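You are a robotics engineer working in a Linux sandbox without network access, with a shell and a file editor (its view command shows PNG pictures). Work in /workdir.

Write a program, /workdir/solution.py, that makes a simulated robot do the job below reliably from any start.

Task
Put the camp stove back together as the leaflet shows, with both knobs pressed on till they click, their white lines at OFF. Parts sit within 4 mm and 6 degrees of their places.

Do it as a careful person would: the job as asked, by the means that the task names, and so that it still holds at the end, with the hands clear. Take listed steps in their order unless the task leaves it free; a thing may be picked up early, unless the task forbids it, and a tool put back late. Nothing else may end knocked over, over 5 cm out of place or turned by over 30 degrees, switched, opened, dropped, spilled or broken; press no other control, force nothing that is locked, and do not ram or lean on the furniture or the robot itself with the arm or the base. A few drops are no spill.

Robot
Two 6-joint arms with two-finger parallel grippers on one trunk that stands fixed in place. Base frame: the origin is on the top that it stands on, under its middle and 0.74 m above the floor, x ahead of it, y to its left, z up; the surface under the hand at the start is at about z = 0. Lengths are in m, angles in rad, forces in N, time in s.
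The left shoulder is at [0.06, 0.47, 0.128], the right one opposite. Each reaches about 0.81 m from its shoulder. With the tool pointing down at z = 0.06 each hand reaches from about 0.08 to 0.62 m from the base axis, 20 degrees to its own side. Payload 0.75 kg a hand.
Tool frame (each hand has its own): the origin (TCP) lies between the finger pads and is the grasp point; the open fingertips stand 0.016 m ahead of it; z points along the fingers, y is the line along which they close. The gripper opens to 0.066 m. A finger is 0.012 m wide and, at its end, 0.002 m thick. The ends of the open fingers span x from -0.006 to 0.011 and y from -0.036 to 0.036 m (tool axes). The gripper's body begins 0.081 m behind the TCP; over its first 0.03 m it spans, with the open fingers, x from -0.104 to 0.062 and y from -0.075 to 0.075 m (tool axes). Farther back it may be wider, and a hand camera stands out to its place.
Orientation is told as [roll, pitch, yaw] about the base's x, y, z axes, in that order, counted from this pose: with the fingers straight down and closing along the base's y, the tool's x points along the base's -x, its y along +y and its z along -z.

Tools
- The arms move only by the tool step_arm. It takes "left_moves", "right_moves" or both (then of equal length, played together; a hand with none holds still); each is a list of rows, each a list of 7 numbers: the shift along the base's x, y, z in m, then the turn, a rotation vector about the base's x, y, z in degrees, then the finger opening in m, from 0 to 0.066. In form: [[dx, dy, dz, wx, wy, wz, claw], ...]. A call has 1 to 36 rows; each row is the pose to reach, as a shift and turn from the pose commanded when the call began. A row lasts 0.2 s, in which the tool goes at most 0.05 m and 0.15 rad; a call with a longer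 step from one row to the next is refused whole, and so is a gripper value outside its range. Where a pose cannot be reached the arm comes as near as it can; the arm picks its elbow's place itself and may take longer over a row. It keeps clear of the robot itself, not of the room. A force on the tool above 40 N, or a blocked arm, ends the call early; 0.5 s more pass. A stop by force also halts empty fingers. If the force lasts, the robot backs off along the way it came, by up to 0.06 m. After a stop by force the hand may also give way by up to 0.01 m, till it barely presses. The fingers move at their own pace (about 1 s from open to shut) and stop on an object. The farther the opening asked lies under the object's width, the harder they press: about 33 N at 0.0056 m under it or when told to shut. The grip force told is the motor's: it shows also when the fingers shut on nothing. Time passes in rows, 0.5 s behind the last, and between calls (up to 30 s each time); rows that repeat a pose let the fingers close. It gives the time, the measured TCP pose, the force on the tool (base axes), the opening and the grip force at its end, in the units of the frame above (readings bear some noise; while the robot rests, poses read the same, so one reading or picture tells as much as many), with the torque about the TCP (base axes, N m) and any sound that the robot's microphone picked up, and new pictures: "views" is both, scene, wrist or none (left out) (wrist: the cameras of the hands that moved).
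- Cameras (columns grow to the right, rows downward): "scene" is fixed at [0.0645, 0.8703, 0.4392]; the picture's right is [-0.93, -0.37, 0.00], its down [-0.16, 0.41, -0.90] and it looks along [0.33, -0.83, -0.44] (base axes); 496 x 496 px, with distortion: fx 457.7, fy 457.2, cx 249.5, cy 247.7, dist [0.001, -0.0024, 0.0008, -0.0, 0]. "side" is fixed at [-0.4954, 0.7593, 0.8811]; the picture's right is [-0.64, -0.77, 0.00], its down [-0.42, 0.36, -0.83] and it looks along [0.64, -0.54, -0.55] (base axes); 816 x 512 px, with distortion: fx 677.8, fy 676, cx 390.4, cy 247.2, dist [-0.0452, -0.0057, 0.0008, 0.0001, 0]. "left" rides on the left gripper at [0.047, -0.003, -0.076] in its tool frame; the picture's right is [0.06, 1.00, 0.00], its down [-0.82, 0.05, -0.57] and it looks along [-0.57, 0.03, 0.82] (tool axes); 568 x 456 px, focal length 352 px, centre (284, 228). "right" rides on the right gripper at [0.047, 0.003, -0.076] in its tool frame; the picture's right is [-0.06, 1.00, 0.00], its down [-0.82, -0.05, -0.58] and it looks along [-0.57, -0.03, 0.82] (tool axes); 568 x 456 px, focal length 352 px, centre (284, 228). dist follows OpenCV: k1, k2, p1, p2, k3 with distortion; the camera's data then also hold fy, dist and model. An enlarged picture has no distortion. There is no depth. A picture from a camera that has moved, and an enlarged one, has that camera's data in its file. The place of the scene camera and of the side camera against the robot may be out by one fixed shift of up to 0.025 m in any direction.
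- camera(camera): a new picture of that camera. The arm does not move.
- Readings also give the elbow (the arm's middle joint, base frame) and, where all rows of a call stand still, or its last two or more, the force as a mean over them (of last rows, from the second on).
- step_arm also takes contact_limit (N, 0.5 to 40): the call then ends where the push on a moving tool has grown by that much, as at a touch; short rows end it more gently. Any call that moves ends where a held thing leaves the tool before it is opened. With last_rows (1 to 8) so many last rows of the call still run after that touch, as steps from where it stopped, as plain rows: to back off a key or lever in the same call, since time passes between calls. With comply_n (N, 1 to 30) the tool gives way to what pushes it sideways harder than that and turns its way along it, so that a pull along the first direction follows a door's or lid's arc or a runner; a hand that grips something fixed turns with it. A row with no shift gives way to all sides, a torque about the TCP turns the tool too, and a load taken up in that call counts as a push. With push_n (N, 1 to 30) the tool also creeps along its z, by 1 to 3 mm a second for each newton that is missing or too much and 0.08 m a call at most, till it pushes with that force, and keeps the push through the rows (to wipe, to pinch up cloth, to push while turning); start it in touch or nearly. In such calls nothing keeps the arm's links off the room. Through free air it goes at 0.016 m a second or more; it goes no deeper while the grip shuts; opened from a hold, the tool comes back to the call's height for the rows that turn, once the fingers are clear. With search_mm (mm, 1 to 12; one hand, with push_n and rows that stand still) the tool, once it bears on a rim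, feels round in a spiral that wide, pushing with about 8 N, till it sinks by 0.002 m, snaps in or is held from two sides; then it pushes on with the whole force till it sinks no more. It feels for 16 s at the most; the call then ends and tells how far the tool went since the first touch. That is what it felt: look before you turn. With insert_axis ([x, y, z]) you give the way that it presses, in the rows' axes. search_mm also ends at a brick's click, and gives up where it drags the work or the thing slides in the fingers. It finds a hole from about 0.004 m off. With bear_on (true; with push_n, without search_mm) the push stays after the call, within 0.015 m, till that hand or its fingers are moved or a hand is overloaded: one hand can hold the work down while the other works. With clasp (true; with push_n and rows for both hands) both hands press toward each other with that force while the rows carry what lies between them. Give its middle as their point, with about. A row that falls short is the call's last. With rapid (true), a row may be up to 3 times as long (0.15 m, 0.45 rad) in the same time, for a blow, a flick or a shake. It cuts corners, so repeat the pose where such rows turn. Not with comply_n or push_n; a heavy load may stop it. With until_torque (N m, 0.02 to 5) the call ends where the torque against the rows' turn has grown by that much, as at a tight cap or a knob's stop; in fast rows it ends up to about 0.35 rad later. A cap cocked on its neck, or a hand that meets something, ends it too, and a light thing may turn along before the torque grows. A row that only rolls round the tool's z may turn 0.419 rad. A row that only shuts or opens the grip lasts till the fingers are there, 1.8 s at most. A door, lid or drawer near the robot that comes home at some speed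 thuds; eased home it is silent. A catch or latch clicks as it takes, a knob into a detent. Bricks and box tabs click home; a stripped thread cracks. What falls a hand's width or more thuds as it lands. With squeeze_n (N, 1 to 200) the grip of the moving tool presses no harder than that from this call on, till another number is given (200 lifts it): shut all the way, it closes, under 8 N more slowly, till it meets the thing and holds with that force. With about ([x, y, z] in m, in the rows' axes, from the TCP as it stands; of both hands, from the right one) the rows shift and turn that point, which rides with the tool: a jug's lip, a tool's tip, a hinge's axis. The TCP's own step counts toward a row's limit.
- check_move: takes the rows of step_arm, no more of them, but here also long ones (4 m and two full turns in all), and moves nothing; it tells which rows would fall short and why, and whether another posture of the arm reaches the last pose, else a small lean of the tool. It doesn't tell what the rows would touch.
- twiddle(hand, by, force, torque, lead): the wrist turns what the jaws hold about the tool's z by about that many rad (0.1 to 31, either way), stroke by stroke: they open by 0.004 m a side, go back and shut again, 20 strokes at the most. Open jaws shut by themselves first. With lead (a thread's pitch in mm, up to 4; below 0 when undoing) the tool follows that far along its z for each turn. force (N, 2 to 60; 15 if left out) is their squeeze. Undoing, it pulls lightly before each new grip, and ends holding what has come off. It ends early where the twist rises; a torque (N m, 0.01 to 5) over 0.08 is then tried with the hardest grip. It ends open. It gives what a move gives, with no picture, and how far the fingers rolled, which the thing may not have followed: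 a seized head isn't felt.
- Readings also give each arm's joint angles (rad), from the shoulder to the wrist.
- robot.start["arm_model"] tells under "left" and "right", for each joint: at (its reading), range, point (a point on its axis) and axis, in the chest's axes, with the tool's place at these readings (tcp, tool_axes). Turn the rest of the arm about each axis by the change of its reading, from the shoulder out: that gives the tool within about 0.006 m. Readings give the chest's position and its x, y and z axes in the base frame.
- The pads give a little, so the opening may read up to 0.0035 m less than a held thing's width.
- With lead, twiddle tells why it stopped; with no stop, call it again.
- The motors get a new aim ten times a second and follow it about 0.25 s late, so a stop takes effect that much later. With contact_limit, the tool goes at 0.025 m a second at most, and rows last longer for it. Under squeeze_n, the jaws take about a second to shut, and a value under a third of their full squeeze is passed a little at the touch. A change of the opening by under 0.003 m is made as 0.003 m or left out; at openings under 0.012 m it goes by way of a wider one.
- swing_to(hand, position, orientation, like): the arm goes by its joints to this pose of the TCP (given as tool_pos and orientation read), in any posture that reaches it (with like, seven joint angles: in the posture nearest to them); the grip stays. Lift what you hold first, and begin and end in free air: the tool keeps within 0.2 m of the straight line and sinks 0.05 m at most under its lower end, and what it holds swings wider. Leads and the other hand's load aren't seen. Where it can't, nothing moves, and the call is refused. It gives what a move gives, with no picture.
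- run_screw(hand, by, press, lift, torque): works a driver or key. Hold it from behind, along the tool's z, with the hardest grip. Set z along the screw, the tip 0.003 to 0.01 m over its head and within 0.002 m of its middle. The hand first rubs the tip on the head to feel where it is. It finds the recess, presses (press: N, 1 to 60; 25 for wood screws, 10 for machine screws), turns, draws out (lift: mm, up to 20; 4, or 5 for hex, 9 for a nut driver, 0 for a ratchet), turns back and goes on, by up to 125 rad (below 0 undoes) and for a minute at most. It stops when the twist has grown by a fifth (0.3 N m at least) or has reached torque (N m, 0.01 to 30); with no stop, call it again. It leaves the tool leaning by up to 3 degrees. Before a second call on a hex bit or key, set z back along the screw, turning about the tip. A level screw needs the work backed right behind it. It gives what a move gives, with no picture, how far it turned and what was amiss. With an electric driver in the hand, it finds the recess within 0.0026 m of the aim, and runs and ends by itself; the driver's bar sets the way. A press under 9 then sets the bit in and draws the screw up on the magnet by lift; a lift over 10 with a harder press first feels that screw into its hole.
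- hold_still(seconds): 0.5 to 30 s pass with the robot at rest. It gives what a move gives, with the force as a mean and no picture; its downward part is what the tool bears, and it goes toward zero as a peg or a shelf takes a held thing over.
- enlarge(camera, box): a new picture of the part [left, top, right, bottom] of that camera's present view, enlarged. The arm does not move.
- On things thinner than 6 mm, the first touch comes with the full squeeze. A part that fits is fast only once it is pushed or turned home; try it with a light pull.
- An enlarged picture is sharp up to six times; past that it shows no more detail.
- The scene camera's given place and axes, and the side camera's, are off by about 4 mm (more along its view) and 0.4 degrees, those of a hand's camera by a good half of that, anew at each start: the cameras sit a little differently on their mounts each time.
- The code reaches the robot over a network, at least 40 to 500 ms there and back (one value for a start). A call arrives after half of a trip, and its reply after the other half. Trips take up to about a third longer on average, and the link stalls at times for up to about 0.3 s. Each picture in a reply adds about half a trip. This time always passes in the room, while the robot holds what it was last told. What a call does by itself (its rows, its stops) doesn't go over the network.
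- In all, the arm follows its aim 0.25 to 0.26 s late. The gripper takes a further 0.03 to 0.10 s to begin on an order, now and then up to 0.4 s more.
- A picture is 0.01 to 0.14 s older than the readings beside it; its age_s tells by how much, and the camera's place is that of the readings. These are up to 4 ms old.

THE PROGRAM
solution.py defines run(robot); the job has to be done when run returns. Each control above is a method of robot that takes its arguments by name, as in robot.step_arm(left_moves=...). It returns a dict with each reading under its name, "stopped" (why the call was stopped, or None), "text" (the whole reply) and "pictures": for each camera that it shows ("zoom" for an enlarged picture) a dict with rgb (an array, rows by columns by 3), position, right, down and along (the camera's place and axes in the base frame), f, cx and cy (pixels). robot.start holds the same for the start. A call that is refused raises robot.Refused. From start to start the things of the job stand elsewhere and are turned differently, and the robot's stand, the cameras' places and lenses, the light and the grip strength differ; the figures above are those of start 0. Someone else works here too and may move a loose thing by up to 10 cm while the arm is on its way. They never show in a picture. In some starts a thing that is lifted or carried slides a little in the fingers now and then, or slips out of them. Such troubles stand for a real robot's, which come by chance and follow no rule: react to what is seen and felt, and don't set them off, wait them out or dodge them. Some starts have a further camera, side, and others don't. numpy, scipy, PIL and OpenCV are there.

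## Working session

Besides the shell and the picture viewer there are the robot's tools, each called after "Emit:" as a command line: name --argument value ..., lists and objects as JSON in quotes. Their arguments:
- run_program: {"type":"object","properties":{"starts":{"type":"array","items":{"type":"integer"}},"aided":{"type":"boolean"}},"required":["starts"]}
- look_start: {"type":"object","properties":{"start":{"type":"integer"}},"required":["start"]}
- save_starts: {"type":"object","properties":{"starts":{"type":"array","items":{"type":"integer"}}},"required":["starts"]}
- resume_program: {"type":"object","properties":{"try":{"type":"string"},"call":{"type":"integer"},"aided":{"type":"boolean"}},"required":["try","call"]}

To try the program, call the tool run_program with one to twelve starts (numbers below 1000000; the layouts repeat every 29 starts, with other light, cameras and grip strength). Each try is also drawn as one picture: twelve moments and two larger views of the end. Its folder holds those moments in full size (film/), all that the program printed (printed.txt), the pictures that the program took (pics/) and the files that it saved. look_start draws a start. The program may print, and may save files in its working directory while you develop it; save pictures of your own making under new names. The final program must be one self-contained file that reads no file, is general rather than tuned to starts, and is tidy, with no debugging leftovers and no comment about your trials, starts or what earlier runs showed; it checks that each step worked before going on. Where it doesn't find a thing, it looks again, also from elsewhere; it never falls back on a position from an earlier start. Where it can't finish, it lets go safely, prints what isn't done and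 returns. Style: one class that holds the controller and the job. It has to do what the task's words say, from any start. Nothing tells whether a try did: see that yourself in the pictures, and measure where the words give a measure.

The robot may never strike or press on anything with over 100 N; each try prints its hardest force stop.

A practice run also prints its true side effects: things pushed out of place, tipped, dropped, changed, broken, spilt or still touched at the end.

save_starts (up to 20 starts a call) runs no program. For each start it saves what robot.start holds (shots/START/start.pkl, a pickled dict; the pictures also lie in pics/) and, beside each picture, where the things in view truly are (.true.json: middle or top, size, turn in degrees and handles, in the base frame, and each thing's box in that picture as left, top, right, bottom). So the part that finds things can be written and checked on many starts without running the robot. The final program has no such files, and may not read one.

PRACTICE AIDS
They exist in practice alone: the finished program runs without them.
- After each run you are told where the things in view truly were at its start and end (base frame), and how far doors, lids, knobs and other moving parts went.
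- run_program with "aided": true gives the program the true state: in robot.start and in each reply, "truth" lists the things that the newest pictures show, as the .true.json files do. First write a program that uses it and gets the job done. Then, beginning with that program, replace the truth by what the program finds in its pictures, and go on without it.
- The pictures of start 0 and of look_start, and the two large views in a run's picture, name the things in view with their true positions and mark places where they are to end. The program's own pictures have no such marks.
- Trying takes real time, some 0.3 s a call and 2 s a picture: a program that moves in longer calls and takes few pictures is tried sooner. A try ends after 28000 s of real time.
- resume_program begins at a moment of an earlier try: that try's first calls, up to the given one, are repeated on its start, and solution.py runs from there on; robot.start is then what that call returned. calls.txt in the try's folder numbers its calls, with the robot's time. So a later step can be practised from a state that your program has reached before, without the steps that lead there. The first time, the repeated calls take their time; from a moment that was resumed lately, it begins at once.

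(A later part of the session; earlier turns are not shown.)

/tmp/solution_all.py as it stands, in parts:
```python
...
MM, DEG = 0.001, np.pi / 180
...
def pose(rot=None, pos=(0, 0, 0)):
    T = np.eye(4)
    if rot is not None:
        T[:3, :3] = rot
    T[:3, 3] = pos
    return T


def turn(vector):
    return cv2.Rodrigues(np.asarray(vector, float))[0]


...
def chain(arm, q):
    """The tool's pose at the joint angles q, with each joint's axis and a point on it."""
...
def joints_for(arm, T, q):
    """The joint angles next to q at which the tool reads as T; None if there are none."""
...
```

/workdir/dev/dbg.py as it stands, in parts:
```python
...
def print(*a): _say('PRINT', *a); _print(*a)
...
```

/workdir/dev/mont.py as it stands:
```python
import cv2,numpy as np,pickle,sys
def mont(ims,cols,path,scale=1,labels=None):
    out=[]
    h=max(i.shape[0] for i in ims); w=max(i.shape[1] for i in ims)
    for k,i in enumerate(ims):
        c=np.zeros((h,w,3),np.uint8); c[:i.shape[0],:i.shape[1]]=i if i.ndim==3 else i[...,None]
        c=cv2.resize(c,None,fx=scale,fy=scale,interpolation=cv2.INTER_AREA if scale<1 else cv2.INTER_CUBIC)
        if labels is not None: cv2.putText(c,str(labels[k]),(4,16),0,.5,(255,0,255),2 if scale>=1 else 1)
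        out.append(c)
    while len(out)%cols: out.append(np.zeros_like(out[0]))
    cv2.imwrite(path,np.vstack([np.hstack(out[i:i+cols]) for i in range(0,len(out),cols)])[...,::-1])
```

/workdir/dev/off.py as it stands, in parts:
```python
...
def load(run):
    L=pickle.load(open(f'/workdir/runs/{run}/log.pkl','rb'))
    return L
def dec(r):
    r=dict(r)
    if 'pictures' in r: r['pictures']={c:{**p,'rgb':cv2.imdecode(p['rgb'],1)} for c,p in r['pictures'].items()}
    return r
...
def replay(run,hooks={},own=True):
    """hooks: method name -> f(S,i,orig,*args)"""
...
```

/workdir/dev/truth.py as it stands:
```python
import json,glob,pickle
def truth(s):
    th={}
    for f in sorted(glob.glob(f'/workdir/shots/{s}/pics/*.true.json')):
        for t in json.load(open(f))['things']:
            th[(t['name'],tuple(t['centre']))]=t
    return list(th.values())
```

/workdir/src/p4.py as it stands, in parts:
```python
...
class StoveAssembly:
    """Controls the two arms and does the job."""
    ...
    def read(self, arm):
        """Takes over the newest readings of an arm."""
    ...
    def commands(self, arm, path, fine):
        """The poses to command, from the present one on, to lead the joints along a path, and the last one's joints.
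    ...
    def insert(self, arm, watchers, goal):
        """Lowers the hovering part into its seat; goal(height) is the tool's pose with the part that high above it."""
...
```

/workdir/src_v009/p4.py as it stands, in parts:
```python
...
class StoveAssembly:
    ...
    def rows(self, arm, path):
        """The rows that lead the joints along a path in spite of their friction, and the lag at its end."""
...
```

```bash
cd /workdir && cut -c1-190 runs/016_start4/trace.txt | sed -n 16,200p
```

```text
#16 t26 plan left drip ring w4 lean -0 pick -34 place -60
#18 t32 refit m0.80 [328.6 350.1   7.5] tilt 1 head -5
#18 t32 plan left drip ring w4 lean -0 pick -35 place -60
#20 t34 refit m0.73 [328.5 349.7   7.3] tilt 0 head -5
#27 t41 approach short 0.3 aside 0.7
#31 t47 measure_held True m0.66 w3.8 rot[ 1.4  0.6 -0.4] pos[  0.   57.6 -22.5] off rot[ 1.5  0.4 -0.4] pos[ 2.4  0.4 34.4]
#33 t49 approach short 0.8 aside 1.0
#34 t50 measure_held True m0.68 w3.8 rot[ 1.3  0.4 -0.4] pos[  0.   57.6 -22.6] off rot[-0.4  0.1  0. ] pos[-1.  -0.  19.5]
#37 t53 approach short 0.9 aside 0.5
#40 t57 measure_held True m0.30 w3.8 rot[ 2.7  0.7 -0.2] pos[ -0.1  57.9 -21.6] off rot[ 1.1 -0.7  0.4] pos[ 0.5  0.6 -0.4]
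#44 placed rot[ 0.4  0.  -0. ] pos[-0.1  0.3 -0.7] 0.61
#44 t61 install DONE left drip ring
#45 t64 plan right drip ring w4 lean -0 pick 61 place 60
#47 t68 refit m0.81 [ 312.  -285.2    6.9] tilt 0 head 2
#47 t68 plan right drip ring w4 lean -0 pick 62 place 60
#49 t70 refit m0.83 [ 311.9 -285.     6.7] tilt 0 head 2
#55 t76 approach short 0.4 aside 0.6
#59 t82 measure_held True m0.70 w3.4 rot[-1.1  0.1  0.6] pos[  1.7 -57.2 -23.4] off rot[-1.3  0.5  0.2] pos[ 5.   0.1 31. ]
#60 t84 approach short -4.4 aside 1.0
#61 t85 measure_held True m0.68 w3.4 rot[-1.4 -0.1  0.5] pos[  1.9 -57.3 -23.4] off rot[-0.1  0.9 -0.1] pos[-0.4  0.4 14.2]
#64 t88 approach short -1.6 aside 1.1
#67 t91 measure_held True m0.55 w3.4 rot[-1.9 -0.4  0.5] pos[  2.2 -57.3 -22.7] off rot[-0.6 -0.4 -0.3] pos[-0.1 -0.1 -0.8]
#71 placed rot[-0.4  0.   0. ] pos[ 0.2 -0.7 -1.2] 0.74
#71 t96 install DONE right drip ring
#72 t99 plan left burner base w48 lean 10 pick -2 place -60
#74 t102 refit m0.69 [211.  484.5  -0.8] tilt 1 head -0
#74 t102 plan left burner base w48 lean 10 pick 15 place -60
#76 t104 refit m0.72 [211.3 484.9  -1.1] tilt 1 head 6
#82 t110 approach short -0.1 aside 0.3
#86 t119 measure_held True m0.70 w46.2 rot[ 0.2 -8.5  0. ] pos[ -1.8   0.1 -23.7] off rot[0.  2.9 0.1] pos[-1.8  0.3 27.4]
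#87 t120 approach short -8.2 aside 2.1
#88 t121 measure_held True m0.68 w46.2 rot[-0.2 -8.5 -0. ] pos[ -1.8   0.  -23.7] off rot[-1.1  1.6  0.2] pos[-1.3 -1.9 12.8]
#88 t121 approach short -2.2 aside 2.3
#88 t121 insert FAILED
#90 t124 measure_held True m0.67 w46.2 rot[-0.1 -8.4 -0. ] pos[ -1.7   0.1 -23.7] off rot[-1.   1.   0.1] pos[ 0.3 -1.4 42.5]
#95 t129 approach short 0.9 aside 0.4
#96 t130 measure_held True m0.70 w46.2 rot[-0.1 -8.4 -0. ] pos[ -1.8   0.1 -23.7] off rot[ 0.2 -0.1 -0.1] pos[ 0.3 -0.4 21.9]
#98 t132 approach short -0.9 aside 0.7
#101 t135 measure_held True m0.69 w46.2 rot[-0.4 -7.3 -0. ] pos[ -2.    0.  -23.6] off rot[-0.   0.2 -0.3] pos[-0.1 -0.2 -0.7]
#105 placed rot[ 0.1 -0.   0. ] pos[ 0.1 -0.3 -1.8] 0.66
#105 t140 install DONE left burner base
#106 t142 plan right burner base w48 lean 10 pick -8 place 105
#108 t145 refit m0.75 [ 227.3 -405.8    3.6] tilt 11 head -14
#108 t145 plan right burner base w48 lean 10 pick 1 place 105
#110 t148 refit m0.72 [ 227.5 -405.4    3.3] tilt 12 head -12
#116 t154 approach short 0.4 aside 0.5
#120 t162 measure_held True m0.76 w45.8 rot[  0.1 -10.4   0. ] pos[ -1.    0.  -24.7] off rot[1.9 0.2 0.3] pos[ 0.5  0.8 29.9]
#121 t163 approach short -3.2 aside 1.1
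#122 t164 measure_held True m0.74 w45.8 rot[  0.1 -10.6   0. ] pos[ -0.9   0.  -24.7] off rot[1.  0.5 0.2] pos[ 1.2 -0.3 17.3]
#123 t165 approach short -3.1 aside 1.0
#126 t169 measure_held True m0.74 w45.8 rot[ -0.  -10.4   0. ] pos[ -1.   -0.  -24.7] off rot[0.5 0.6 0.2] pos[ 0.7 -0.2 -0.8]
#130 placed rot[-0.2  0.1 -0.6] pos[ 0.6 -0.5 -1.6] 0.79
#130 t174 install DONE right burner base
#131 t177 plan left flame ring w54 lean -0 pick 3 place -45
#133 t180 refit m0.70 [307.1 480.9   7.1] tilt 0 head 7
#133 t180 plan left flame ring w54 lean -0 pick 7 place -45
#135 t183 refit m0.81 [306.9 480.8   7.1] tilt 0 head 9
#141 t188 approach short -1.0 aside 0.3
#145 t197 measure_held True m0.80 w51.4 rot[-0.2  2.2  0. ] pos[ -3.2   0.  -28.5] off rot[-0.1  3.  -0.1] pos[-0.   2.7 21. ]
#146 t198 approach short -5.7 aside 0.8
#147 t199 measure_held True m0.82 w51.4 rot[0.1 1.8 0. ] pos[ -3.1   0.1 -28.5] off rot[0.2 0.7 0. ] pos[-0.3  0.7  9.2]
#147 t199 approach short 0.2 aside 0.7
#150 t203 measure_held True m0.76 w51.4 rot[-0.3  1.9  0. ] pos[ -3.1  -0.  -28.5] off rot[-0.3  0.2  0.1] pos[ 0.1 -0.6 -0.9]
#154 placed rot[ 0.7 -2.6  0.5] pos[ 1.  -0.1 -2.4] 0.62
#154 t207 install DONE left flame ring
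#155 t210 plan right flame ring w54 lean -0 pick 5 place 45
#157 t212 refit m0.65 [ 354.2 -447.2    9.9] tilt 1 head 7
#157 t212 plan right flame ring w54 lean -0 pick 7 place 45
#159 t215 refit m0.79 [ 354.5 -447.     9. ] tilt 1 head 7
#163 t219 approach short -0.4 aside 0.8
#167 t228 measure_held True m0.84 w52.6 rot[ 0.2 -0.9  0. ] pos[ -4.1   0.  -24.9] off rot[ 0.2  0.8 -0.3] pos[ 1.7 -0.5 21.9]
#170 t231 approach short 0.9 aside 0.7
#171 t232 measure_held True m0.85 w52.6 rot[ 0.3 -1.1  0. ] pos[ -4.    0.1 -24.8] off rot[ 0.  -0.6  0.4] pos[-0.6  0.3 16.1]
#174 t234 approach short 0.8 aside 0.8
#177 t238 measure_held True m0.80 w52.6 rot[0.5 0.3 0. ] pos[ -4.4   0.1 -24.9] off rot[ 0.2 -0.2  0.4] pos[-0.1  0.4 -0.8]
#181 placed rot[0.2 0.  0.5] pos[-0.1  0.1 -1.3] 0.72
#181 t243 install DONE right flame ring
#182 t246 plan left burner disc w57 lean -0 pick -42 place -45
#184 t249 refit m0.69 [437.  483.8   8.8] tilt 2 head -1
#184 t249 plan left burner disc w57 lean -0 pick -46 place -45
#186 t251 refit m0.69 [436.7 484.    9.1] tilt 1 head -0
#190 t255 approach short -0.2 aside 1.7
#194 t264 measure_held True m0.24 w55.0 rot[-0.2  0.8  0. ] pos[ -4.4   0.  -23.5] off rot[1.1 1.9 0.4] pos[ 0.2  2.3 24.8]
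#199 t269 approach short -0.5 aside 0.2
#200 t270 measure_held True m0.68 w55.0 rot[-0.3  0.7  0. ] pos[ -4.4  -0.  -23.6] off rot[-0.1 -0.8  0. ] pos[-0.2  0.3 14.3]
#202 t272 approach short -1.4 aside 0.9
#204 t274 measure_held True m0.68 w55.0 rot[-0.4  1.3  0. ] pos[ -4.5  -0.  -23.8] off rot[-0.3 -0.7  0.1] pos[-0.9  0.3  0.9]
#208 placed rot[ 0.3 -0.4  0.1] pos[-0.3  0.3 -2.1] 0.48
#208 t279 install DONE left burner disc
#209 t281 plan right burner disc w57 lean -0 pick 61 place 45
#211 t284 refit m0.66 [ 435.1 -448.5    9.2] tilt 0 head -14
#211 t284 plan right burner disc w57 lean -0 pick 61 place 45
#213 t286 refit m0.72 [ 435.2 -448.3    9.3] tilt 0 head -14
#217 t290 approach short -0.3 aside 1.9
#221 t299 measure_held True m0.66 w55.3 rot[ 0.4  0.4 -0. ] pos[ -4.1   0.2 -23.4] off rot[-1.3  2.2  0.1] pos[ 2.2 -3.1 24. ]
#227 t305 approach short -2.1 aside 0.5
#228 t306 measure_held True m0.69 w55.3 rot[ 0.5  0.6 -0. ] pos[ -4.2   0.2 -23.3] off rot[ 0.3 -0.8 -0.2] pos[-0.7 -0.4 13.1]
#231 t308 approach short 0.2 aside 0.7
#233 t311 measure_held True m0.71 w55.3 rot[ 0.4  2.1 -0. ] pos[ -4.4   0.1 -23.6] off rot[ 0.1  0.1 -0.3] pos[-0.3 -0.3 -0.8]
#237 placed rot[-0.1 -0.3 -0.5] pos[-0.1 -0.4 -1.4] 0.58
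#237 t316 install DONE right burner disc
#238 t318 plan left pan support w6 lean -0 pick 8 place -90
#240 t321 refit m0.90 [509.4 363.9   6.5] tilt 0 head 9
#240 t321 plan left pan support w6 lean -0 pick 9 place -90
#242 t324 refit m0.83 [509.5 364.    6.6] tilt 0 head 9
#247 t328 approach short -0.1 aside 1.0
#251 t338 measure_held True m0.73 w5.5 rot[ 0.1 -1.8  0. ] pos[-14.2  -0.  -74.5] off rot[-2.3 -2.9  0. ] pos[ 4.4 -2.1 56.9]
#253 t340 approach short 1.0 aside 0.1
#254 t341 measure_held True m0.24 w5.5 rot[ 0.1 -3.9  0. ] pos[-11.9   0.  -77.3] off rot[-0.6 -1.8 -0.3] pos[ 2.  -0.2 13. ]
#255 t342 approach short -2.7 aside 1.6
#257 t344 measure_held True m0.13 w5.5 rot[ 0.7 -3.6  0.2] pos[-12.2   0.8 -77.2] off rot[-0.1 -1.3  0. ] pos[0.5 0.  0.2]
#261 placed rot[ 0.1 -0.2 -0.1] pos[-0.4  0.3 -1.8] 0.7
#261 t349 install DONE left pan support
#262 t352 plan right pan support w6 lean -10 pick -2 place 90
#264 t355 refit m0.79 [ 494.5 -319.9    6.6] tilt 0 head -2
#264 t355 plan right pan support w6 lean -10 pick -2 place 90
#266 t357 refit m0.78 [ 494.1 -319.7    6.8] tilt 0 head -2
#271 t362 approach short 0.0 aside 0.5
#275 t372 measure_held True m0.78 w5.5 rot[-0.1  6.8 -0.1] pos[-23.8  -0.1 -75. ] off rot[ 2.8 -2.9 -0. ] pos[ 3.9 -0.9 45.1]
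#276 t373 approach short -2.1 aside 0.2
#277 t374 measure_held True m0.70 w5.5 rot[-0.2  6.9 -0.2] pos[-23.9  -0.1 -75. ] off rot[0.4 0.4 0.3] pos[ 0.   0.  13.4]
#279 t376 approach short -1.7 aside 0.4
#281 t378 measure_held True m0.28 w5.5 rot[-0.2  6.8 -0.2] pos[-23.7  -0.1 -75. ] off rot[0.3 0.3 0.1] pos[-0.2  0.6 -0.7]
#285 placed rot[ 0.1 -0.   0.2] pos[-0.6  0.3 -1.4] 0.75
#285 t384 install DONE right pan support
#286 t387 plan left knob w11 lean -0 pick 4 place 0
#288 t390 refit m0.72 [516.1 470.5   7.5] tilt 1 head 4
#288 t390 plan left knob w11 lean -0 pick 4 place 0
#290 t393 refit m0.71 [515.7 470.3   7.7] tilt 1 head 4
#295 t397 approach short 0.0 aside 0.9
#299 t406 measure_held True m0.77 w10.8 rot[0.  2.6 0.4] pos[ -2.8   0.  -28.6] off rot[1.  1.  0.3] pos[ 1.1  2.4 48.3]
#302 t409 approach short 0.3 aside 1.2
#303 t410 measure_held True m0.80 w10.8 rot[-0.1  3.2  0.4] pos[ -2.6   0.  -30.2] off rot[ 0.6  0.5 -0. ] pos[-0.2 -0.8 19.4]
#304 t411 approach short 0.9 aside 0.6
   #306 step_arm None {'heard': 'snap'}
#310 placed rot[ 0.6  0.9 -0.4] pos[ 0.4  0.3 -1.2] 0.78
#310 t419 install DONE left knob
#311 t421 plan right knob w11 lean -20 pick -40 place 180
#313 t426 refit m0.74 [ 564.6 -430.6    6.8] tilt 3 head 140
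#313 t426 plan right knob w11 lean 20 pick 140 place 0
#316 t435 refit m0.71 [ 564.1 -430.2    7.6] tilt 2 head 140
#322 t440 approach short 0.5 aside 1.2
#326 t451 measure_held True m0.68 w10.8 rot[ -1.  -20.8   0.2] pos[  3.   -0.3 -31. ] off rot[-3.7  1.7  0.7] pos[-1.3 -2.7 44.3]
#327 t452 approach short -6.5 aside 1.7
#328 t453 measure_held True m0.66 w10.8 rot[ -1.2 -20.1   0.1] pos[  2.9  -0.3 -31.4] off rot[-1.8  2.4 -0.4] pos[-0.2 -2.  14.2]
#328 t453 approach short -0.8 aside 2.0
#328 t453 insert FAILED
#330 t455 measure_held True m0.68 w10.8 rot[ -1.2 -11.2   0. ] pos[  1.1  -0.4 -32.2] off rot[-1.4 11.4 -0.7] pos[-1.5  0.4 43.7]
#335 t460 approach short 0.4 aside 0.3
#336 t461 measure_held True m0.68 w10.8 rot[ -1.4 -13.4  -0.2] pos[  1.4  -0.5 -31.5] off rot[ 0.5 -3.1 -0.4] pos[ 0.2 -0.1 21.7]
#341 t466 approach short -0.5 aside 1.3
   #343 step_arm None {'heard': 'snap'}
#347 placed rot[-0.4  0.7  0.7] pos[-0.  -0.  -0.8] 0.81
#347 t474 install DONE right knob
#350 t480 refit m0.80 [615.4 420.2   6.8] tilt 0 head 99
#350 t480 plan left wind shield w3 lean -20 pick -81 place 0
#353 t485 refit m0.55 [615.3 420.2   6.4] tilt 1 head 99
#358 t490 approach short -1.8 aside 0.6
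#362 t499 measure_held True m0.91 w2.3 rot[ 1.1 19.5 -0.2] pos[-28.7   1.8 -84.8] off rot[ 4.9  0.5 -0.5] pos[ 1.8  6.3 72. ]
#367 t504 approach short 0.5 aside 0.4
#368 t505 measure_held True m0.89 w2.3 rot[ 0.7 19.5 -0.6] pos[-28.7   1.6 -85.2] off rot[-0.8 -0.5  0. ] pos[ 0.3  0.1 44.1]
#370 t507 approach short 0.2 aside 1.1
#373 t512 measure_held True m0.81 w2.3 rot[ 0.5 20.6 -1.4] pos[-30.3   2.  -84.5] off rot[-1.9 -0.7 -0.8] pos[ 0.2  1.2 -0.6]
#377 placed rot[1.1 0.7 1.4] pos[-0.4  4.2 -1. ] 0.65
#380 t523 refit m0.54 [394.3 212.6  59.5] tilt 4 head -1
#380 t523 plan left wind shield w3 lean -0 pick -1 place 0
#383 t528 refit m0.61 [389.4 213.5  62.6] tilt 3 head 0
#391 t536 approach short -0.4 aside 0.4
#395 t542 measure_held True m0.79 w2.3 rot[1.8 0.3 0.6] pos[  0.2   2.4 -93.4] off rot[ 1.3 -0.1  0.7] pos[ 4.8  0.6 63.3]
#399 t546 approach short -0.3 aside 0.8
#400 t547 measure_held True m0.93 w2.3 rot[ 1.2  0.1 -0. ] pos[  0.2   2.1 -93.6] off rot[-0.7 -0.2 -0.4] pos[ 0.2  0.5 43.4]
#402 t549 approach short -0.3 aside 0.6
#405 t554 measure_held True m0.86 w2.3 rot[1.9 0.5 0.1] pos[ -0.5   3.2 -94.1] off rot[-0.7 -0.7 -0. ] pos[-0.3  1.7 -1.1]
#409 placed rot[0.5 0.  0.5] pos[-0.5  3.2 -1.6] 0.75
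#410 t562 install DONE left wind shield
#413 t567 refit m0.66 [ 605.1 -364.     8.4] tilt 1 head 88
#413 t567 plan right wind shield w3 lean -10 pick 88 place 0
#416 t572 refit m0.56 [ 605.9 -362.6    7.1] tilt 1 head 88
#421 t577 approach short 0.4 aside 0.7
#425 t587 measure_held True m0.90 w2.3 rot[-1.5  9.9 -0.1] pos[-17.3  -2.5 -90.3] off rot[-4.5  0.6 -0.3] pos[ 0.1 -4.9 67.5]
#429 t591 approach short 0.4 aside 0.8
#430 t592 measure_held True m0.92 w2.3 rot[-1.9  9.8 -0. ] pos[-17.3  -3.1 -90.6] off rot[ 0.1 -0.2  0.4] pos[ 0.4 -1.3 43.9]
#432 t594 approach short 0.1 aside 1.2
#435 t599 measure_held True m0.87 w2.3 rot[-3.3 10.5 -0.1] pos[-18.3  -5.1 -90.6] off rot[-0.4 -0.7 -0.1] pos[-0.  -3.2 -0.5]
#439 placed rot[-0.8  0.1 -0.1] pos[-0.9 -4.1 -1.7] 0.81
```

```bash
cd /workdir && for s in 0 7; do echo == $s; sed -n '/DONE right knob/,$p' runs/016_start$s/trace.txt | cut -c1-190 | head -40; done; echo == 2;  sed -n '/DONE right burner disc/,$p' runs/016_start2/trace.txt | cut -c1-190 | head -20
```

```text
== 0
#357 t438 install DONE right knob
#360 t443 refit m0.79 [589.  316.2   6.7] tilt 1 head 89
#360 t443 plan left wind shield w3 lean -10 pick -91 place 0
#363 t448 refit m0.42 [588.8 316.1   7. ] tilt 1 head 90
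#369 t453 approach short 1.7 aside 1.2
   #372 step_arm None {'left hand out of reach, approached as far as the arm can': 'row 7 (row 7: joint 5 at its end (1 is at the shoulder); short by 0.019 m and 0.0 rad)'}
#372 place SETBACK left hand out of reach, approached as far as the arm can
#384 t468 approach short 0.8 aside 1.0
#390 t477 search left wind shield False
#392 t480 search left wind shield False
#394 t482 search left wind shield [590.1 316.7   4.9] tilt 0 head 89
#396 t485 refit m0.80 [589.5 316.8   6.4] tilt 0 head 89
#396 t485 plan left wind shield w3 lean -10 pick -91 place 0
#399 t490 refit m0.47 [589.4 316.9   6.6] tilt 1 head 90
#405 t495 approach short 1.9 aside 1.9
   #408 step_arm None {'left hand out of reach, approached as far as the arm can': 'row 10 (row 10: joint 5 at its end (1 is at the shoulder); short by 0.009 m and 0.07 rad)'}
#408 place SETBACK left hand out of reach, approached as far as the arm can
#421 t512 approach short -0.2 aside 3.1
#427 t522 search left wind shield False
#429 t524 search left wind shield False
#431 t526 search left wind shield [591.9 314.8   6.5] tilt 4 head 90
#433 t529 refit m0.80 [592.  315.1   7.1] tilt 4 head 90
#433 t529 plan left wind shield w3 lean -0 pick -90 place 0
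#436 t534 refit m0.68 [592.  314.9   6.9] tilt 4 head 89
#444 t541 approach short 0.6 aside 1.0
   #447 step_arm None {'left hand out of reach, approached as far as the arm can': 'row 16 (row 16: joint 5 at its end (1 is at the shoulder); short by 0.008 m and 0.07 rad)'}
#447 place SETBACK left hand out of reach, approached as far as the arm can
#459 t560 approach short 0.5 aside 0.5
#465 t571 search left wind shield False
#467 t573 search left wind shield False
#469 t576 search left wind shield [594.7 324.4   3. ] tilt 4 head 89
#471 t579 refit m0.55 [592.2 324.1   7.8] tilt 5 head 89
#471 t579 plan left wind shield w3 lean -0 pick -91 place 0
#474 t584 refit m0.53 [592.6 323.5   7.1] tilt 5 head 89
#485 t593 approach short -0.1 aside 0.3
   #488 step_arm None {'left hand out of reach, approached as far as the arm can': 'row 18 (row 18: joint 5 at its end (1 is at the shoulder); short by 0.018 m and 0.14 rad)'}
#488 place SETBACK left hand out of reach, approached as far as the arm can
#501 t613 approach short 24.3 aside 2.2
#507 t624 search left wind shield [590.  315.5   6.6] tilt 4 head 89
#509 t626 refit m0.76 [589.9 315.4   6.9] tilt 4 head 89
== 7
#427 t627 install DONE right knob
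#430 t636 refit m0.79 [572.7 322.    8. ] tilt 1 head 91
#430 t636 plan left wind shield w3 lean -0 pick -89 place 0
#433 t642 refit m0.65 [573.  321.8   7.5] tilt 0 head 91
#440 t650 approach short 0.8 aside 0.7
#444 t659 measure_held True m0.91 w2.2 rot[1.9 0.3 0.1] pos[ -3.1   3.1 -88.9] off rot[ 5.2  1.  -0. ] pos[-1.8  4.1 69.8]
#449 t665 approach short -0.2 aside 0.2
#450 t666 measure_held True m0.89 w2.2 rot[2.2 0.1 0.1] pos[ -3.4   3.6 -88.8] off rot[ 0.1 -0.4  0.2] pos[-0.7  0.5 43.8]
#454 t670 approach short 0.0 aside 0.6
#457 t677 measure_held True m0.91 w2.2 rot[3.2 4.8 0. ] pos[-10.    4.7 -60.7] off rot[-3.1  0.4 -0. ] pos[-0.3 -0.9 32.5]
#457 t677 insert FAILED
#459 t680 measure_held True m0.89 w2.2 rot[ 2.2  2.9 -0. ] pos[ -8.3   3.7 -60.1] off rot[-1.7  0.8 -0.3] pos[-4.6  0.9 44.1]
#462 t683 approach short 0.7 aside 1.7
#463 t684 measure_held True m0.87 w2.2 rot[2.3 2.8 0.1] pos[ -8.2   3.7 -60. ] off rot[ 0.7 -0.   0.1] pos[ 0.9 -1.4 44.4]
#465 t687 approach short 0.1 aside 0.8
#468 t693 measure_held True m0.87 w2.5 rot[ 4.  -8.4 -0.9] pos[ -0.9   5.  -48.8] off rot[  0.4 -13.6  -1. ] pos[11.9  0.8 17. ]
#468 t693 insert FAILED
#470 t696 measure_held True m0.87 w2.2 rot[ 2.7 -9.1  0.2] pos[ -0.5   4.3 -47.6] off rot[  1.2 -11.9  -0.2] pos[ 8.5  2.2 39.3]
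#474 t701 approach short -0.6 aside 0.5
#475 t702 measure_held True m0.85 w2.2 rot[ 2.4 -9.4  0.4] pos[  0.    3.9 -47.8] off rot[-0.4 -0.4  0.8] pos[ 0.2  0.1 43. ]
#477 t704 approach short -1.1 aside 0.9
#480 t710 sight_stove left no: n 0/25
#480 t710 measure_held True m0.69 w2.5 rot[ 3.7  5.7 -1. ] pos[-11.4   4.2 -39.5] off rot[-1.4 12.8 -0.6] pos[-7.1  0.4 16.5]
#480 t710 insert FAILED
#481 place SETBACK it would not go into its seat
#493 t729 approach short 17.0 aside 1.2
#499 t740 search left wind shield [567.8 328.5  19.4] tilt 10 head 93
#501 t744 refit m0.60 [568.  327.7  22.5] tilt 10 head 93
#501 t744 plan left wind shield w3 lean -20 pick -87 place 0
#504 refit SETBACK it is not where it was
#504 pick SETBACK it is not where it was
#510 t759 search left wind shield [568.5 326.7  20.4] tilt 10 head 93
#512 t762 refit m0.79 [569.  325.9  21.2] tilt 10 head 93
#512 t762 plan left wind shield w3 lean -20 pick -87 place 0
#515 t768 refit m0.77 [568.5 325.8  20.7] tilt 10 head 93
#522 t776 approach short 0.6 aside 0.4
#526 t786 measure_held True m0.90 w2.2 rot[ 1.6 20.3 -0.1] pos[-28.9   2.7 -87.6] off rot[5.  0.8 0.3] pos[ 0.9  5.7 69.6]
#531 t791 approach short -0.6 aside 1.5
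#532 t792 measure_held True m0.92 w2.2 rot[ 1.9 20.2 -0.2] pos[-29.    3.2 -87.6] off rot[-0.2 -0.2  0.2] pos[-1.   1.8 43.5]
#537 t798 approach short -1.2 aside 1.2
== 2
#282 t328 install DONE right burner disc
#283 t330 plan left pan support w6 lean -20 pick 1 place -90
#285 t333 refit m0.78 [495.6 289.8   8. ] tilt 0 head 1
#285 t333 plan left pan support w6 lean -20 pick 1 place -90
#287 t335 refit m0.76 [495.6 289.7   7.8] tilt 0 head 1
#295 t342 approach short 2.3 aside 4.6
#295 pick SETBACK the fingers were blocked
#299 t346 plan left pan support w6 lean -20 pick 1 place -90
#301 refit SETBACK it is not where it was
#301 pick SETBACK it is not where it was
#307 t355 search left pan support [490.6 293.    8. ] tilt 0 head 1
#307 t355 plan left pan support w6 lean -20 pick 1 place -90
#309 t358 refit m0.80 [491.8 292.3   8. ] tilt 0 head 1
#309 t358 plan left pan support w6 lean -20 pick 1 place -90
#311 t360 refit m0.76 [491.8 292.4   8. ] tilt 0 head 1
#319 t367 approach short 11.5 aside 4.0
#319 pick SETBACK the fingers were blocked
#323 t371 plan left pan support w6 lean -20 pick 1 place -90
#325 refit SETBACK it is not where it was
#325 pick SETBACK it is not where it was
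```

```bash
cd /workdir && cat > dev/t/sag.py <<'E'
exec(open('/workdir/dev/off.py').read())
for run in sys.argv[1:]:
  L=load(run); S=StoveAssembly(Rec(start=dec(L[0][2])))
  for arm in S.arms:
    S.reply=L[0][2]; S.read(arm); C=chain(arm,arm.q)[0]; qc=arm.q.copy(); rows=[]; dirn=np.zeros(6)
    for i,(n,k,r) in enumerate(L[1:],1):
        mv=k.get(arm.name+'_moves')
        if not mv or 'refused' in r: continue
        q0=arm.q; S.reply=r; S.read(arm); qs=[qc]
        for row in mv:
            T=pose(turn(np.array(row[3:6])*DEG)@C[:3,:3],C[:3,3]+row[:3]); q=joints_for(arm,T,qs[-1]); qs.append(q if q is not None else qs[-1])
        C=T; qc=qs[-1]
        if r['stopped'] or any('out of reach' in x for x in r): C=chain(arm,arm.q)[0]; qc=arm.q; continue
        if 'push_n' in k: break
        qs=np.array(qs); d=qs[-1]-qs[max(0,len(qs)-3)]
        ok=(abs(d)>0.04)&(abs(arm.q-q0)>0.02)
        T,_,pts=chain(arm,arm.q)
        rows.append((i,qc-arm.q,np.sign(d)*ok,norm(T[:2,3]-pts[1,:2]),norm(T[:2,3]-pts[2,:2]),arm.width if mv[-1][6]==0 else 0))
    for j in (0,1,2,4):
        D=[x for x in rows if x[2][j]]
        A=np.array([[x[2][j],1,(x[3] if j==1 else x[4])-.35,(x[5]>0)*(x[3] if j==1 else x[4])] for x in D]); b=np.array([x[1][j] for x in D])*1000
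        c=np.linalg.lstsq(A,b,rcond=None)[0]; print(run,arm.name[0],j,len(D),c,'res',np.std(b-A@c).round(1))
E
python dev/t/sag.py 016_start4 016_start0 016_start7
```

```text
016_start4 l 0 19 [  3.25   1.44 -61.55  -2.79] res 2.9
016_start4 l 1 27 [  21.09   -1.53 -147.51   22.29] res 5.6
016_start4 l 2 43 [  9.2    1.71 -13.26 -23.78] res 9.9
016_start4 l 4 45 [  5.85   1.74 160.23  12.76] res 8.7
016_start4 r 0 15 [  2.86  16.87  43.29 -27.58] res 2.4
016_start4 r 1 32 [  19.95    6.34 -205.78   21.69] res 11.6
016_start4 r 2 41 [  5.57  13.75   5.64 -33.53] res 20.5
016_start4 r 4 49 [  1.98 -21.23  29.64   6.42] res 20.2
016_start0 l 0 18 [  3.13   2.02 -47.97  10.59] res 4.6
016_start0 l 1 31 [  17.22    1.67 -142.82   10.76] res 9.2
016_start0 l 2 41 [  7.89  29.62 452.18 -36.06] res 18.0
016_start0 l 4 49 [  5.56 -11.1  -20.61  -1.11] res 14.6
016_start0 r 0 17 [  6.29  16.49  -5.17 -40.1 ] res 9.0
016_start0 r 1 26 [  22.42    4.26 -132.91   12.94] res 9.8
016_start0 r 2 41 [ 10.22   5.96 -11.06 -29.05] res 10.0
016_start0 r 4 46 [  6.69   0.13 264.5   18.09] res 13.6
016_start7 l 0 13 [ 8.04 11.15 35.15  0.  ] res 4.8
016_start7 l 1 28 [  20.94    0.08 -104.71    6.03] res 7.4
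016_start7 l 2 37 [ 10.44  11.89  84.48 -10.53] res 12.2
016_start7 l 4 46 [  7.87  -4.66  48.04 -24.94] res 12.3
016_start7 r 0 21 [  3.27  11.22   9.44 -14.39] res 4.7
016_start7 r 1 39 [  19.86   -7.17 -206.38   24.56] res 10.7
016_start7 r 2 52 [ 10.92  11.33  85.73 -14.85] res 8.5
016_start7 r 4 63 [  7.8  -16.39  34.28 -17.89] res 13.0
```

```bash
cd /workdir && cat > /tmp/k.py <<'E'
exec(open('/workdir/dev/off.py').read())
L=load('016_start0'); S=StoveAssembly(Rec(start=dec(L[0][2])))
for arm in S.arms:
    S.reply=L[371][2]; S.read(arm); C=chain(arm,arm.q)[0]; q=arm.q; print(arm.name,q)
    for row in L[372][1][arm.name+'_moves']:
        T=pose(turn(np.array(row[3:6])*DEG)@C[:3,:3],C[:3,3]+row[:3]); q=joints_for(arm,T,q); print(q,T[:3,3])
print(L[372][2]['text'])
E
python /tmp/k.py; sed -n '/#509/,$p' runs/016_start0/trace.txt | cut -c1-170 | grep -v False | head -40
```

```text
left [ 0.24  0.71  0.75  0.15  1.62 -1.29]
[ 0.23  0.66  0.73  0.16  1.66 -1.29] [0.58 0.31 0.18]
[ 0.23  0.61  0.69  0.16  1.74 -1.27] [0.57 0.32 0.22]
[ 0.23  0.57  0.65  0.17  1.82 -1.26] [0.55 0.32 0.26]
[ 0.23  0.53  0.61  0.17  1.9  -1.25] [0.53 0.33 0.29]
[ 0.23  0.48  0.57  0.17  1.99 -1.24] [0.51 0.33 0.32]
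[ 0.22  0.44  0.53  0.18  2.07 -1.22] [0.49 0.34 0.35]
[ 0.22  0.42  0.5   0.18  2.11 -1.22] [0.48 0.34 0.36]
[ 0.25  0.43  0.5   0.16  2.11 -1.13] [0.48 0.33 0.36]
[ 0.31  0.43  0.5   0.13  2.1  -0.97] [0.47 0.32 0.36]
[ 0.36  0.45  0.47  0.1   2.12 -0.8 ] [0.47 0.3  0.36]
[ 0.41  0.46  0.45  0.07  2.12 -0.63] [0.46 0.28 0.35]
[ 0.46  0.47  0.44  0.04  2.12 -0.47] [0.46 0.27 0.35]
[ 0.51  0.48  0.42  0.01  2.12 -0.3 ] [0.45 0.25 0.35]
[ 0.56  0.49  0.41 -0.02  2.12 -0.14] [0.45 0.23 0.35]
[ 0.61  0.5   0.4  -0.05  2.13  0.03] [0.44 0.22 0.35]
[ 0.66  0.51  0.39 -0.08  2.13  0.19] [0.43 0.2  0.35]
[ 0.7   0.51  0.38 -0.11  2.13  0.36] [0.42 0.19 0.35]
[ 0.75  0.5   0.42 -0.14  2.11  0.52] [0.41 0.18 0.35]
[ 0.8   0.51  0.4  -0.16  2.11  0.69] [0.4  0.16 0.35]
[ 0.83  0.51  0.39 -0.18  2.12  0.77] [0.39 0.15 0.35]
[ 0.83  0.45  0.53 -0.17  2.03  0.78] [0.39 0.15 0.34]
[ 0.83  0.39  0.75 -0.16  1.87  0.81] [0.4  0.15 0.31]
[ 0.83  0.33  0.95 -0.15  1.73  0.83] [0.4  0.15 0.28]
[ 0.83  0.28  1.14 -0.14  1.59  0.85] [0.39 0.15 0.25]
[ 0.83  0.26  1.24 -0.14  1.52  0.86] [0.39 0.15 0.23]
right [ 0.35 -0.09  1.73  0.07  1.52 -0.1 ]
[ 0.37 -0.05  1.68  0.09  1.52 -0.14] [ 0.37 -0.33  0.21]
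[ 0.41  0.    1.63  0.12  1.51 -0.23] [ 0.38 -0.31  0.21]
[ 0.45  0.04  1.57  0.14  1.5  -0.31] [ 0.39 -0.28  0.21]
[ 0.48  0.08  1.52  0.16  1.48 -0.4 ] [ 0.39 -0.26  0.21]
[ 0.52  0.12  1.47  0.18  1.47 -0.48] [ 0.4  -0.23  0.22]
[ 0.56  0.16  1.42  0.2   1.46 -0.56] [ 0.4  -0.21  0.22]
[ 0.6   0.2   1.36  0.22  1.45 -0.65] [ 0.4  -0.18  0.22]
[ 0.63  0.24  1.31  0.24  1.43 -0.73] [ 0.4  -0.16  0.22]
[ 0.67  0.29  1.26  0.27  1.42 -0.82] [ 0.4  -0.13  0.22]
[ 0.71  0.33  1.21  0.29  1.41 -0.9 ] [ 0.4  -0.11  0.22]
[ 0.73  0.35  1.18  0.3   1.4  -0.94] [ 0.39 -0.1   0.22]
[ 0.73  0.35  1.18  0.3   1.4  -0.94] [ 0.39 -0.1   0.22]
[ 0.73  0.35  1.18  0.3   1.4  -0.94] [ 0.39 -0.1   0.22]
[ 0.73  0.35  1.18  0.3   1.4  -0.94] [ 0.39 -0.1   0.22]
[ 0.73  0.35  1.18  0.3   1.4  -0.94] [ 0.39 -0.1   0.22]
[ 0.73  0.35  1.18  0.3   1.4  -0.94] [ 0.39 -0.1   0.22]
[ 0.73  0.35  1.18  0.3   1.4  -0.94] [ 0.39 -0.1   0.22]
[ 0.73  0.35  1.18  0.3   1.4  -0.94] [ 0.39 -0.1   0.22]
[ 0.73  0.35  1.18  0.3   1.4  -0.94] [ 0.39 -0.1   0.22]
[ 0.73  0.35  1.18  0.3   1.4  -0.94] [ 0.39 -0.1   0.22]
[ 0.73  0.35  1.18  0.3   1.4  -0.94] [ 0.39 -0.1   0.22]
[ 0.73  0.35  1.18  0.3   1.4  -0.94] [ 0.39 -0.1   0.22]
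[ 0.73  0.35  1.18  0.3   1.4  -0.94] [ 0.39 -0.1   0.22]
[ 0.73  0.35  1.18  0.3   1.4  -0.94] [ 0.39 -0.1   0.22]
[ 0.73  0.35  1.18  0.3   1.4  -0.94] [ 0.39 -0.1   0.22]
time_s: 457.5
left_tool_pos: [0.5051, 0.338, 0.3364]
left_orientation: [0.023, -0.173, -1.539]
left_contact_force: [1.6, -1.5, -4.7]
left_moment: [0.0, -0.23, 0.05]
left_gripper_width: 0.0023
left_gripper_force: 33.2
left_joint angles: [0.22, 0.625, 0.0, 0.232, 0.201, 2.21, -1.192]
left_elbow: [0.2779, 0.421, 0.337]
left hand out of reach, approached as far as the arm can: row 7 (row 7: joint 5 at its end (1 is at the shoulder); short by 0.019 m and 0.0 rad)
right_tool_pos: [0.4028, -0.1901, 0.2212]
right_orientation: [0.115, -0.241, 1.209]
right_contact_force: [-6.1, -5.2, -2.7]
right_moment: [-0.2, 0.13, 0.06]
right_gripper_width: 0.0659
right_gripper_force: 0.0
right_joint angles: [0.579, 0.19, 0.0, 1.37, 0.237, 1.456, -0.66]
right_elbow: [0.157, -0.407, 0.4109]
left joints allow a turn about the tool's z of: [1.745, -4.189]
right joints allow a turn about the tool's z of: [3.665, -2.269]
chest position: [-0.0001, 0.0, 0.128]
chest axes: [[1.0, 0.0, 0.0], [0.0, 1.0, 0.0], [0.0, 0.0, 1.0]]
#509 t626 refit m0.76 [589.9 315.4   6.9] tilt 4 head 89
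#509 t626 plan left wind shield w3 lean -30 pick -89 place 0
#512 t632 refit m0.46 [589.8 315.5   6.9] tilt 4 head 90
#519 t637 approach short 1.0 aside 1.0
   #522 step_arm None {'left hand out of reach, approached as far as the arm can': 'row 8 (row 8: joint 5 at its end (1 is at the shoulder); short by 0.01 m and 0.07 rad)
#522 place SETBACK left hand out of reach, approached as far as the arm can
#537 t655 approach short 0.3 aside 0.8
#543 t665 search left wind shield [589.8 314.9   6.9] tilt 4 head 89
#545 t668 refit m0.78 [590.2 315.8   6.9] tilt 4 head 89
#545 t668 plan left wind shield w3 lean -30 pick -90 place 0
#548 t673 refit m0.61 [590.1 315.9   6.7] tilt 4 head 90
#555 t679 approach short 0.8 aside 1.6
   #558 step_arm None {'left hand out of reach, approached as far as the arm can': 'row 6 (row 6: the arm is stretched; short by 0.011 m and 0.0 rad)'}
#558 place SETBACK left hand out of reach, approached as far as the arm can
#572 t696 approach short 0.8 aside 1.0
   #577 step_arm None {'left hand out of reach, approached as far as the arm can': 'row 9 (row 9: the arm is stretched; short by 0.005 m and 0.07 rad)'}
#577 locate SETBACK left hand out of reach, approached as far as the arm can
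#583 t711 search left wind shield [590.1 314.3   6.4] tilt 4 head 89
#585 t714 refit m0.78 [590.  314.7   6.5] tilt 4 head 89
#585 t714 plan left wind shield w3 lean -30 pick -90 place 0
#588 t719 refit m0.48 [589.9 314.7   6.6] tilt 4 head 90
#595 t725 approach short -2.3 aside 1.8
   #598 step_arm None {'left hand out of reach, approached as far as the arm can': 'row 8 (row 8: joint 5 at its end (1 is at the shoulder); short by 0.009 m and 0.07 rad
#598 place SETBACK left hand out of reach, approached as far as the arm can
#610 t740 approach short 0.3 aside 0.5
#616 t750 search left wind shield [589.8 314.6   5.9] tilt 4 head 89
#618 t753 refit m0.77 [590.  314.3   7. ] tilt 4 head 89
#618 t753 plan left wind shield w3 lean -30 pick -90 place 0
#621 t758 refit m0.60 [589.9 314.3   6.9] tilt 4 head 89
#627 t763 approach short -1.7 aside 2.2
#631 t773 measure_held True m0.86 w2.3 rot[ 1.1 29.9 -0.1] pos[-40.8   1.8 -79.8] off rot[4.6 0.3 0.1] pos[-0.9  5.8 68.8]
#637 t778 approach short 0.8 aside 1.2
#638 t779 measure_held True m0.87 w2.3 rot[ 1.1 29.9 -0.1] pos[-40.7   1.8 -80.2] off rot[-0.6 -0.5  0.6] pos[ 0.8  0.6 44.2]
#642 t782 approach short 0.0 aside 0.6
#645 t787 measure_held True m0.66 w2.3 rot[ 3.1 47.4  0.4] pos[-58.4   5.1 -62.5] off rot[-1.  13.5 -0.1] pos[-16.4   0.1  17.1]
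#645 t787 insert FAILED
#647 t790 measure_held True m0.89 w2.3 rot[ 1.6 45.8 -0.3] pos[-57.1   2.5 -63.9] off rot[-0.9 14.6  0.1] pos[-21.4   2.2  43.7]
#652 t794 approach short -0.5 aside 2.0
#653 t795 measure_held True m0.87 w2.3 rot[ 1.3 45.8 -0.3] pos[-57.1   2.1 -63.9] off rot[-1.1 -0.2 -0.6] pos[ 0.8  1.5 43.5]
#658 t799 approach short -2.5 aside 1.6
```

```bash
cd /workdir && cat > /tmp/k.py <<'E'
import sys; sys.path.insert(0,'/workdir/dev')
from truth import truth
for s in range(29):
    tr=truth(s); st=[t for t in tr if 'camp stove' in t['name']][0]
    for t in tr:
        if 'leaflet' in t['name']: print(s,[round(a-b,3) for a,b in zip(t['centre'],st['centre'])],t.get('size'),t.get('yaw',t.get('turn')),t.get('tilt'),end=' | ')
print(t.keys(), st)
E
python /tmp/k.py
cat > dev/t/sag.py <<'E'
exec(open('/workdir/dev/off.py').read())
D=[]
def hook(S,i,f,paths,fine=False,touching=False,views='none',**o):
    pre=[(arm.q.copy(),arm.lag.copy(),S.commands(arm,path,fine)[1],path[-1],arm.held and arm.held.part.name) for arm,path in paths]
    f()
    for (arm,_),p in zip(paths,pre):
        r=lambda q:(lambda T,_,pts:(norm(T[:2,3]-pts[1,:2]),norm(T[:2,3]-pts[2,:2]),norm(pts[2,:2]-pts[1,:2])*np.sign(q[1]),T[2,3]))(*chain(arm,q))
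        D.append(dict(i=i,side=arm.side,fine=fine,q0=p[0],lag0=p[1],lag=p[2]-p[3],goal=p[3],q=arm.q.copy(),held=p[4],r0=r(p[0]),r=r(p[3]),rq=r(arm.q)))
replay(sys.argv[1],{'drive':hook})
pickle.dump(D,open('/tmp/sag_%s.pkl'%sys.argv[1],'wb'))
E
(python dev/t/sag.py 016_start4 & python dev/t/sag.py 016_start0; wait) 2>&1 | tail -3; python dev/t/sag.py 016_start2 | tail -1
```

```text
7 [0.254, 0.009, 0.085] [0.42, 0.193, 0.265] -91.0 0 | 11 [0.265, 0.0, 0.085] [0.42, 0.193, 0.265] -90.0 0 | 14 [0.247, -0.012, 0.085] [0.42, 0.193, 0.265] -89.0 0 | 23 [0.262, 0.015, 0.085] [0.42, 0.193, 0.265] -87.0 0 | 25 [0.257, -0.001, 0.085] [0.42, 0.193, 0.265] -89.0 0 | 28 [0.259, 0.002, 0.085] [0.42, 0.193, 0.265] -92.0 0 | dict_keys(['name', 'centre', 'size', 'yaw', 'tilt', 'foot_top_z', 'box']) {'name': 'green camp stove', 'centre': [0.324, 0.011, 0.048], 'size': [0.42, 0.26, 0.095], 'yaw': -90.0, 'tilt': 0, 'foot_top_z': [0.0, 0.095], 'box': [276, 147, 538, 324]}
```

```bash
cd /workdir && cat > /tmp/k.py <<'E'
import pickle,numpy as np
np.set_printoptions(suppress=True,linewidth=200,precision=1)
PLAY = np.array([3.5, 17, 9.5, 5.5, 5.7, 5.5]) / 1000
for run in ('016_start4','016_start0','016_start2'):
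  A=pickle.load(open('/tmp/sag_%s.pkl'%run,'rb'))
  for side in (1,-1):
    # running sum of what the clipped lag hid
    D=[d for d in A if d['side']==side]; S=np.zeros(6); out=[]
    for k,d in enumerate(D):
        if k and abs(d['q0']-D[k-1]['q']).max()>0.02: S=S*np.nan
        e=d['goal']+d['lag']-d['q']; tot=S+e
        out.append((d,tot)); S=tot-np.clip(e,-PLAY,PLAY)
    for j in range(6):
        R=[(d,t) for d,t in out if not d['fine'] and abs(d['lag'][j])>.99*PLAY[j] and abs(d['goal'][j]-d['q0'][j])>3*PLAY[j] and np.isfinite(t[j])]
        X=np.array([[np.sign(d['lag'][j]),1,d['r'][0]-.35,d['r'][2],bool(d['held'])] for d,t in R]); y=np.array([t[j] for d,t in R])*1000
        dX,dy=np.diff(X,axis=0)[:,[0,2,3,4]],np.diff(y)
        c=np.linalg.lstsq(dX,dy,rcond=None)[0]
        if j in (1,2,4): print(run,side,j,len(R),c,'res',np.std(dy-dX@c).round(1),'raw',np.std(dy-dX[:,0]*PLAY[j]*1000).round(1))
E
python /tmp/k.py
```

```text
016_start4 1 1 39 [  18.1 -142.6   76.4   -5.9] res 15.3 raw 17.4
016_start4 1 2 75 [  9.9 -28.3 -12.5   2.5] res 12.9 raw 13.6
016_start4 1 4 77 [  8.   98.8 -24.7  -3.7] res 13.7 raw 15.8
016_start4 -1 1 44 [ 18.9 -85.2  -3.8  -3.9] res 18.6 raw 21.9
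016_start4 -1 2 79 [  13.1 -112.8   88.     8.9] res 18.7 raw 20.2
016_start4 -1 4 84 [   9.9  212.5 -142.    -8. ] res 18.3 raw 20.3
016_start0 1 1 37 [  14.9 -117.7   39.9    7. ] res 16.2 raw 19.9
016_start0 1 2 60 [ 10.2 -78.8  55.5  -2.9] res 23.5 raw 23.8
016_start0 1 4 63 [  7.8 107.  -50.8  -6. ] res 22.4 raw 23.4
016_start0 -1 1 28 [  17.3 -131.7   64.9    5.2] res 12.1 raw 15.1
016_start0 -1 2 53 [ 10.2  14.5 -32.6   5.1] res 11.4 raw 12.1
016_start0 -1 4 54 [  8.3  85.2 -37.1  -7. ] res 11.8 raw 13.9
016_start2 1 1 49 [ 16.2 -83.9   1.5   7.2] res 9.3 raw 12.6
016_start2 1 2 79 [  9.6 -62.6  31.9   6.7] res 10.6 raw 11.3
016_start2 1 4 92 [  7.   49.4 -12.4  -4.2] res 6.7 raw 7.6
016_start2 -1 1 19 [ 21.7 -81.3 -45.1  12.3] res 6.9 raw 13.4
016_start2 -1 2 32 [  8.1 -31.9 -34.   -3. ] res 7.9 raw 10.5
016_start2 -1 4 33 [  4.7  81.8 -21.4   1.1] res 5.9 raw 9.1
```

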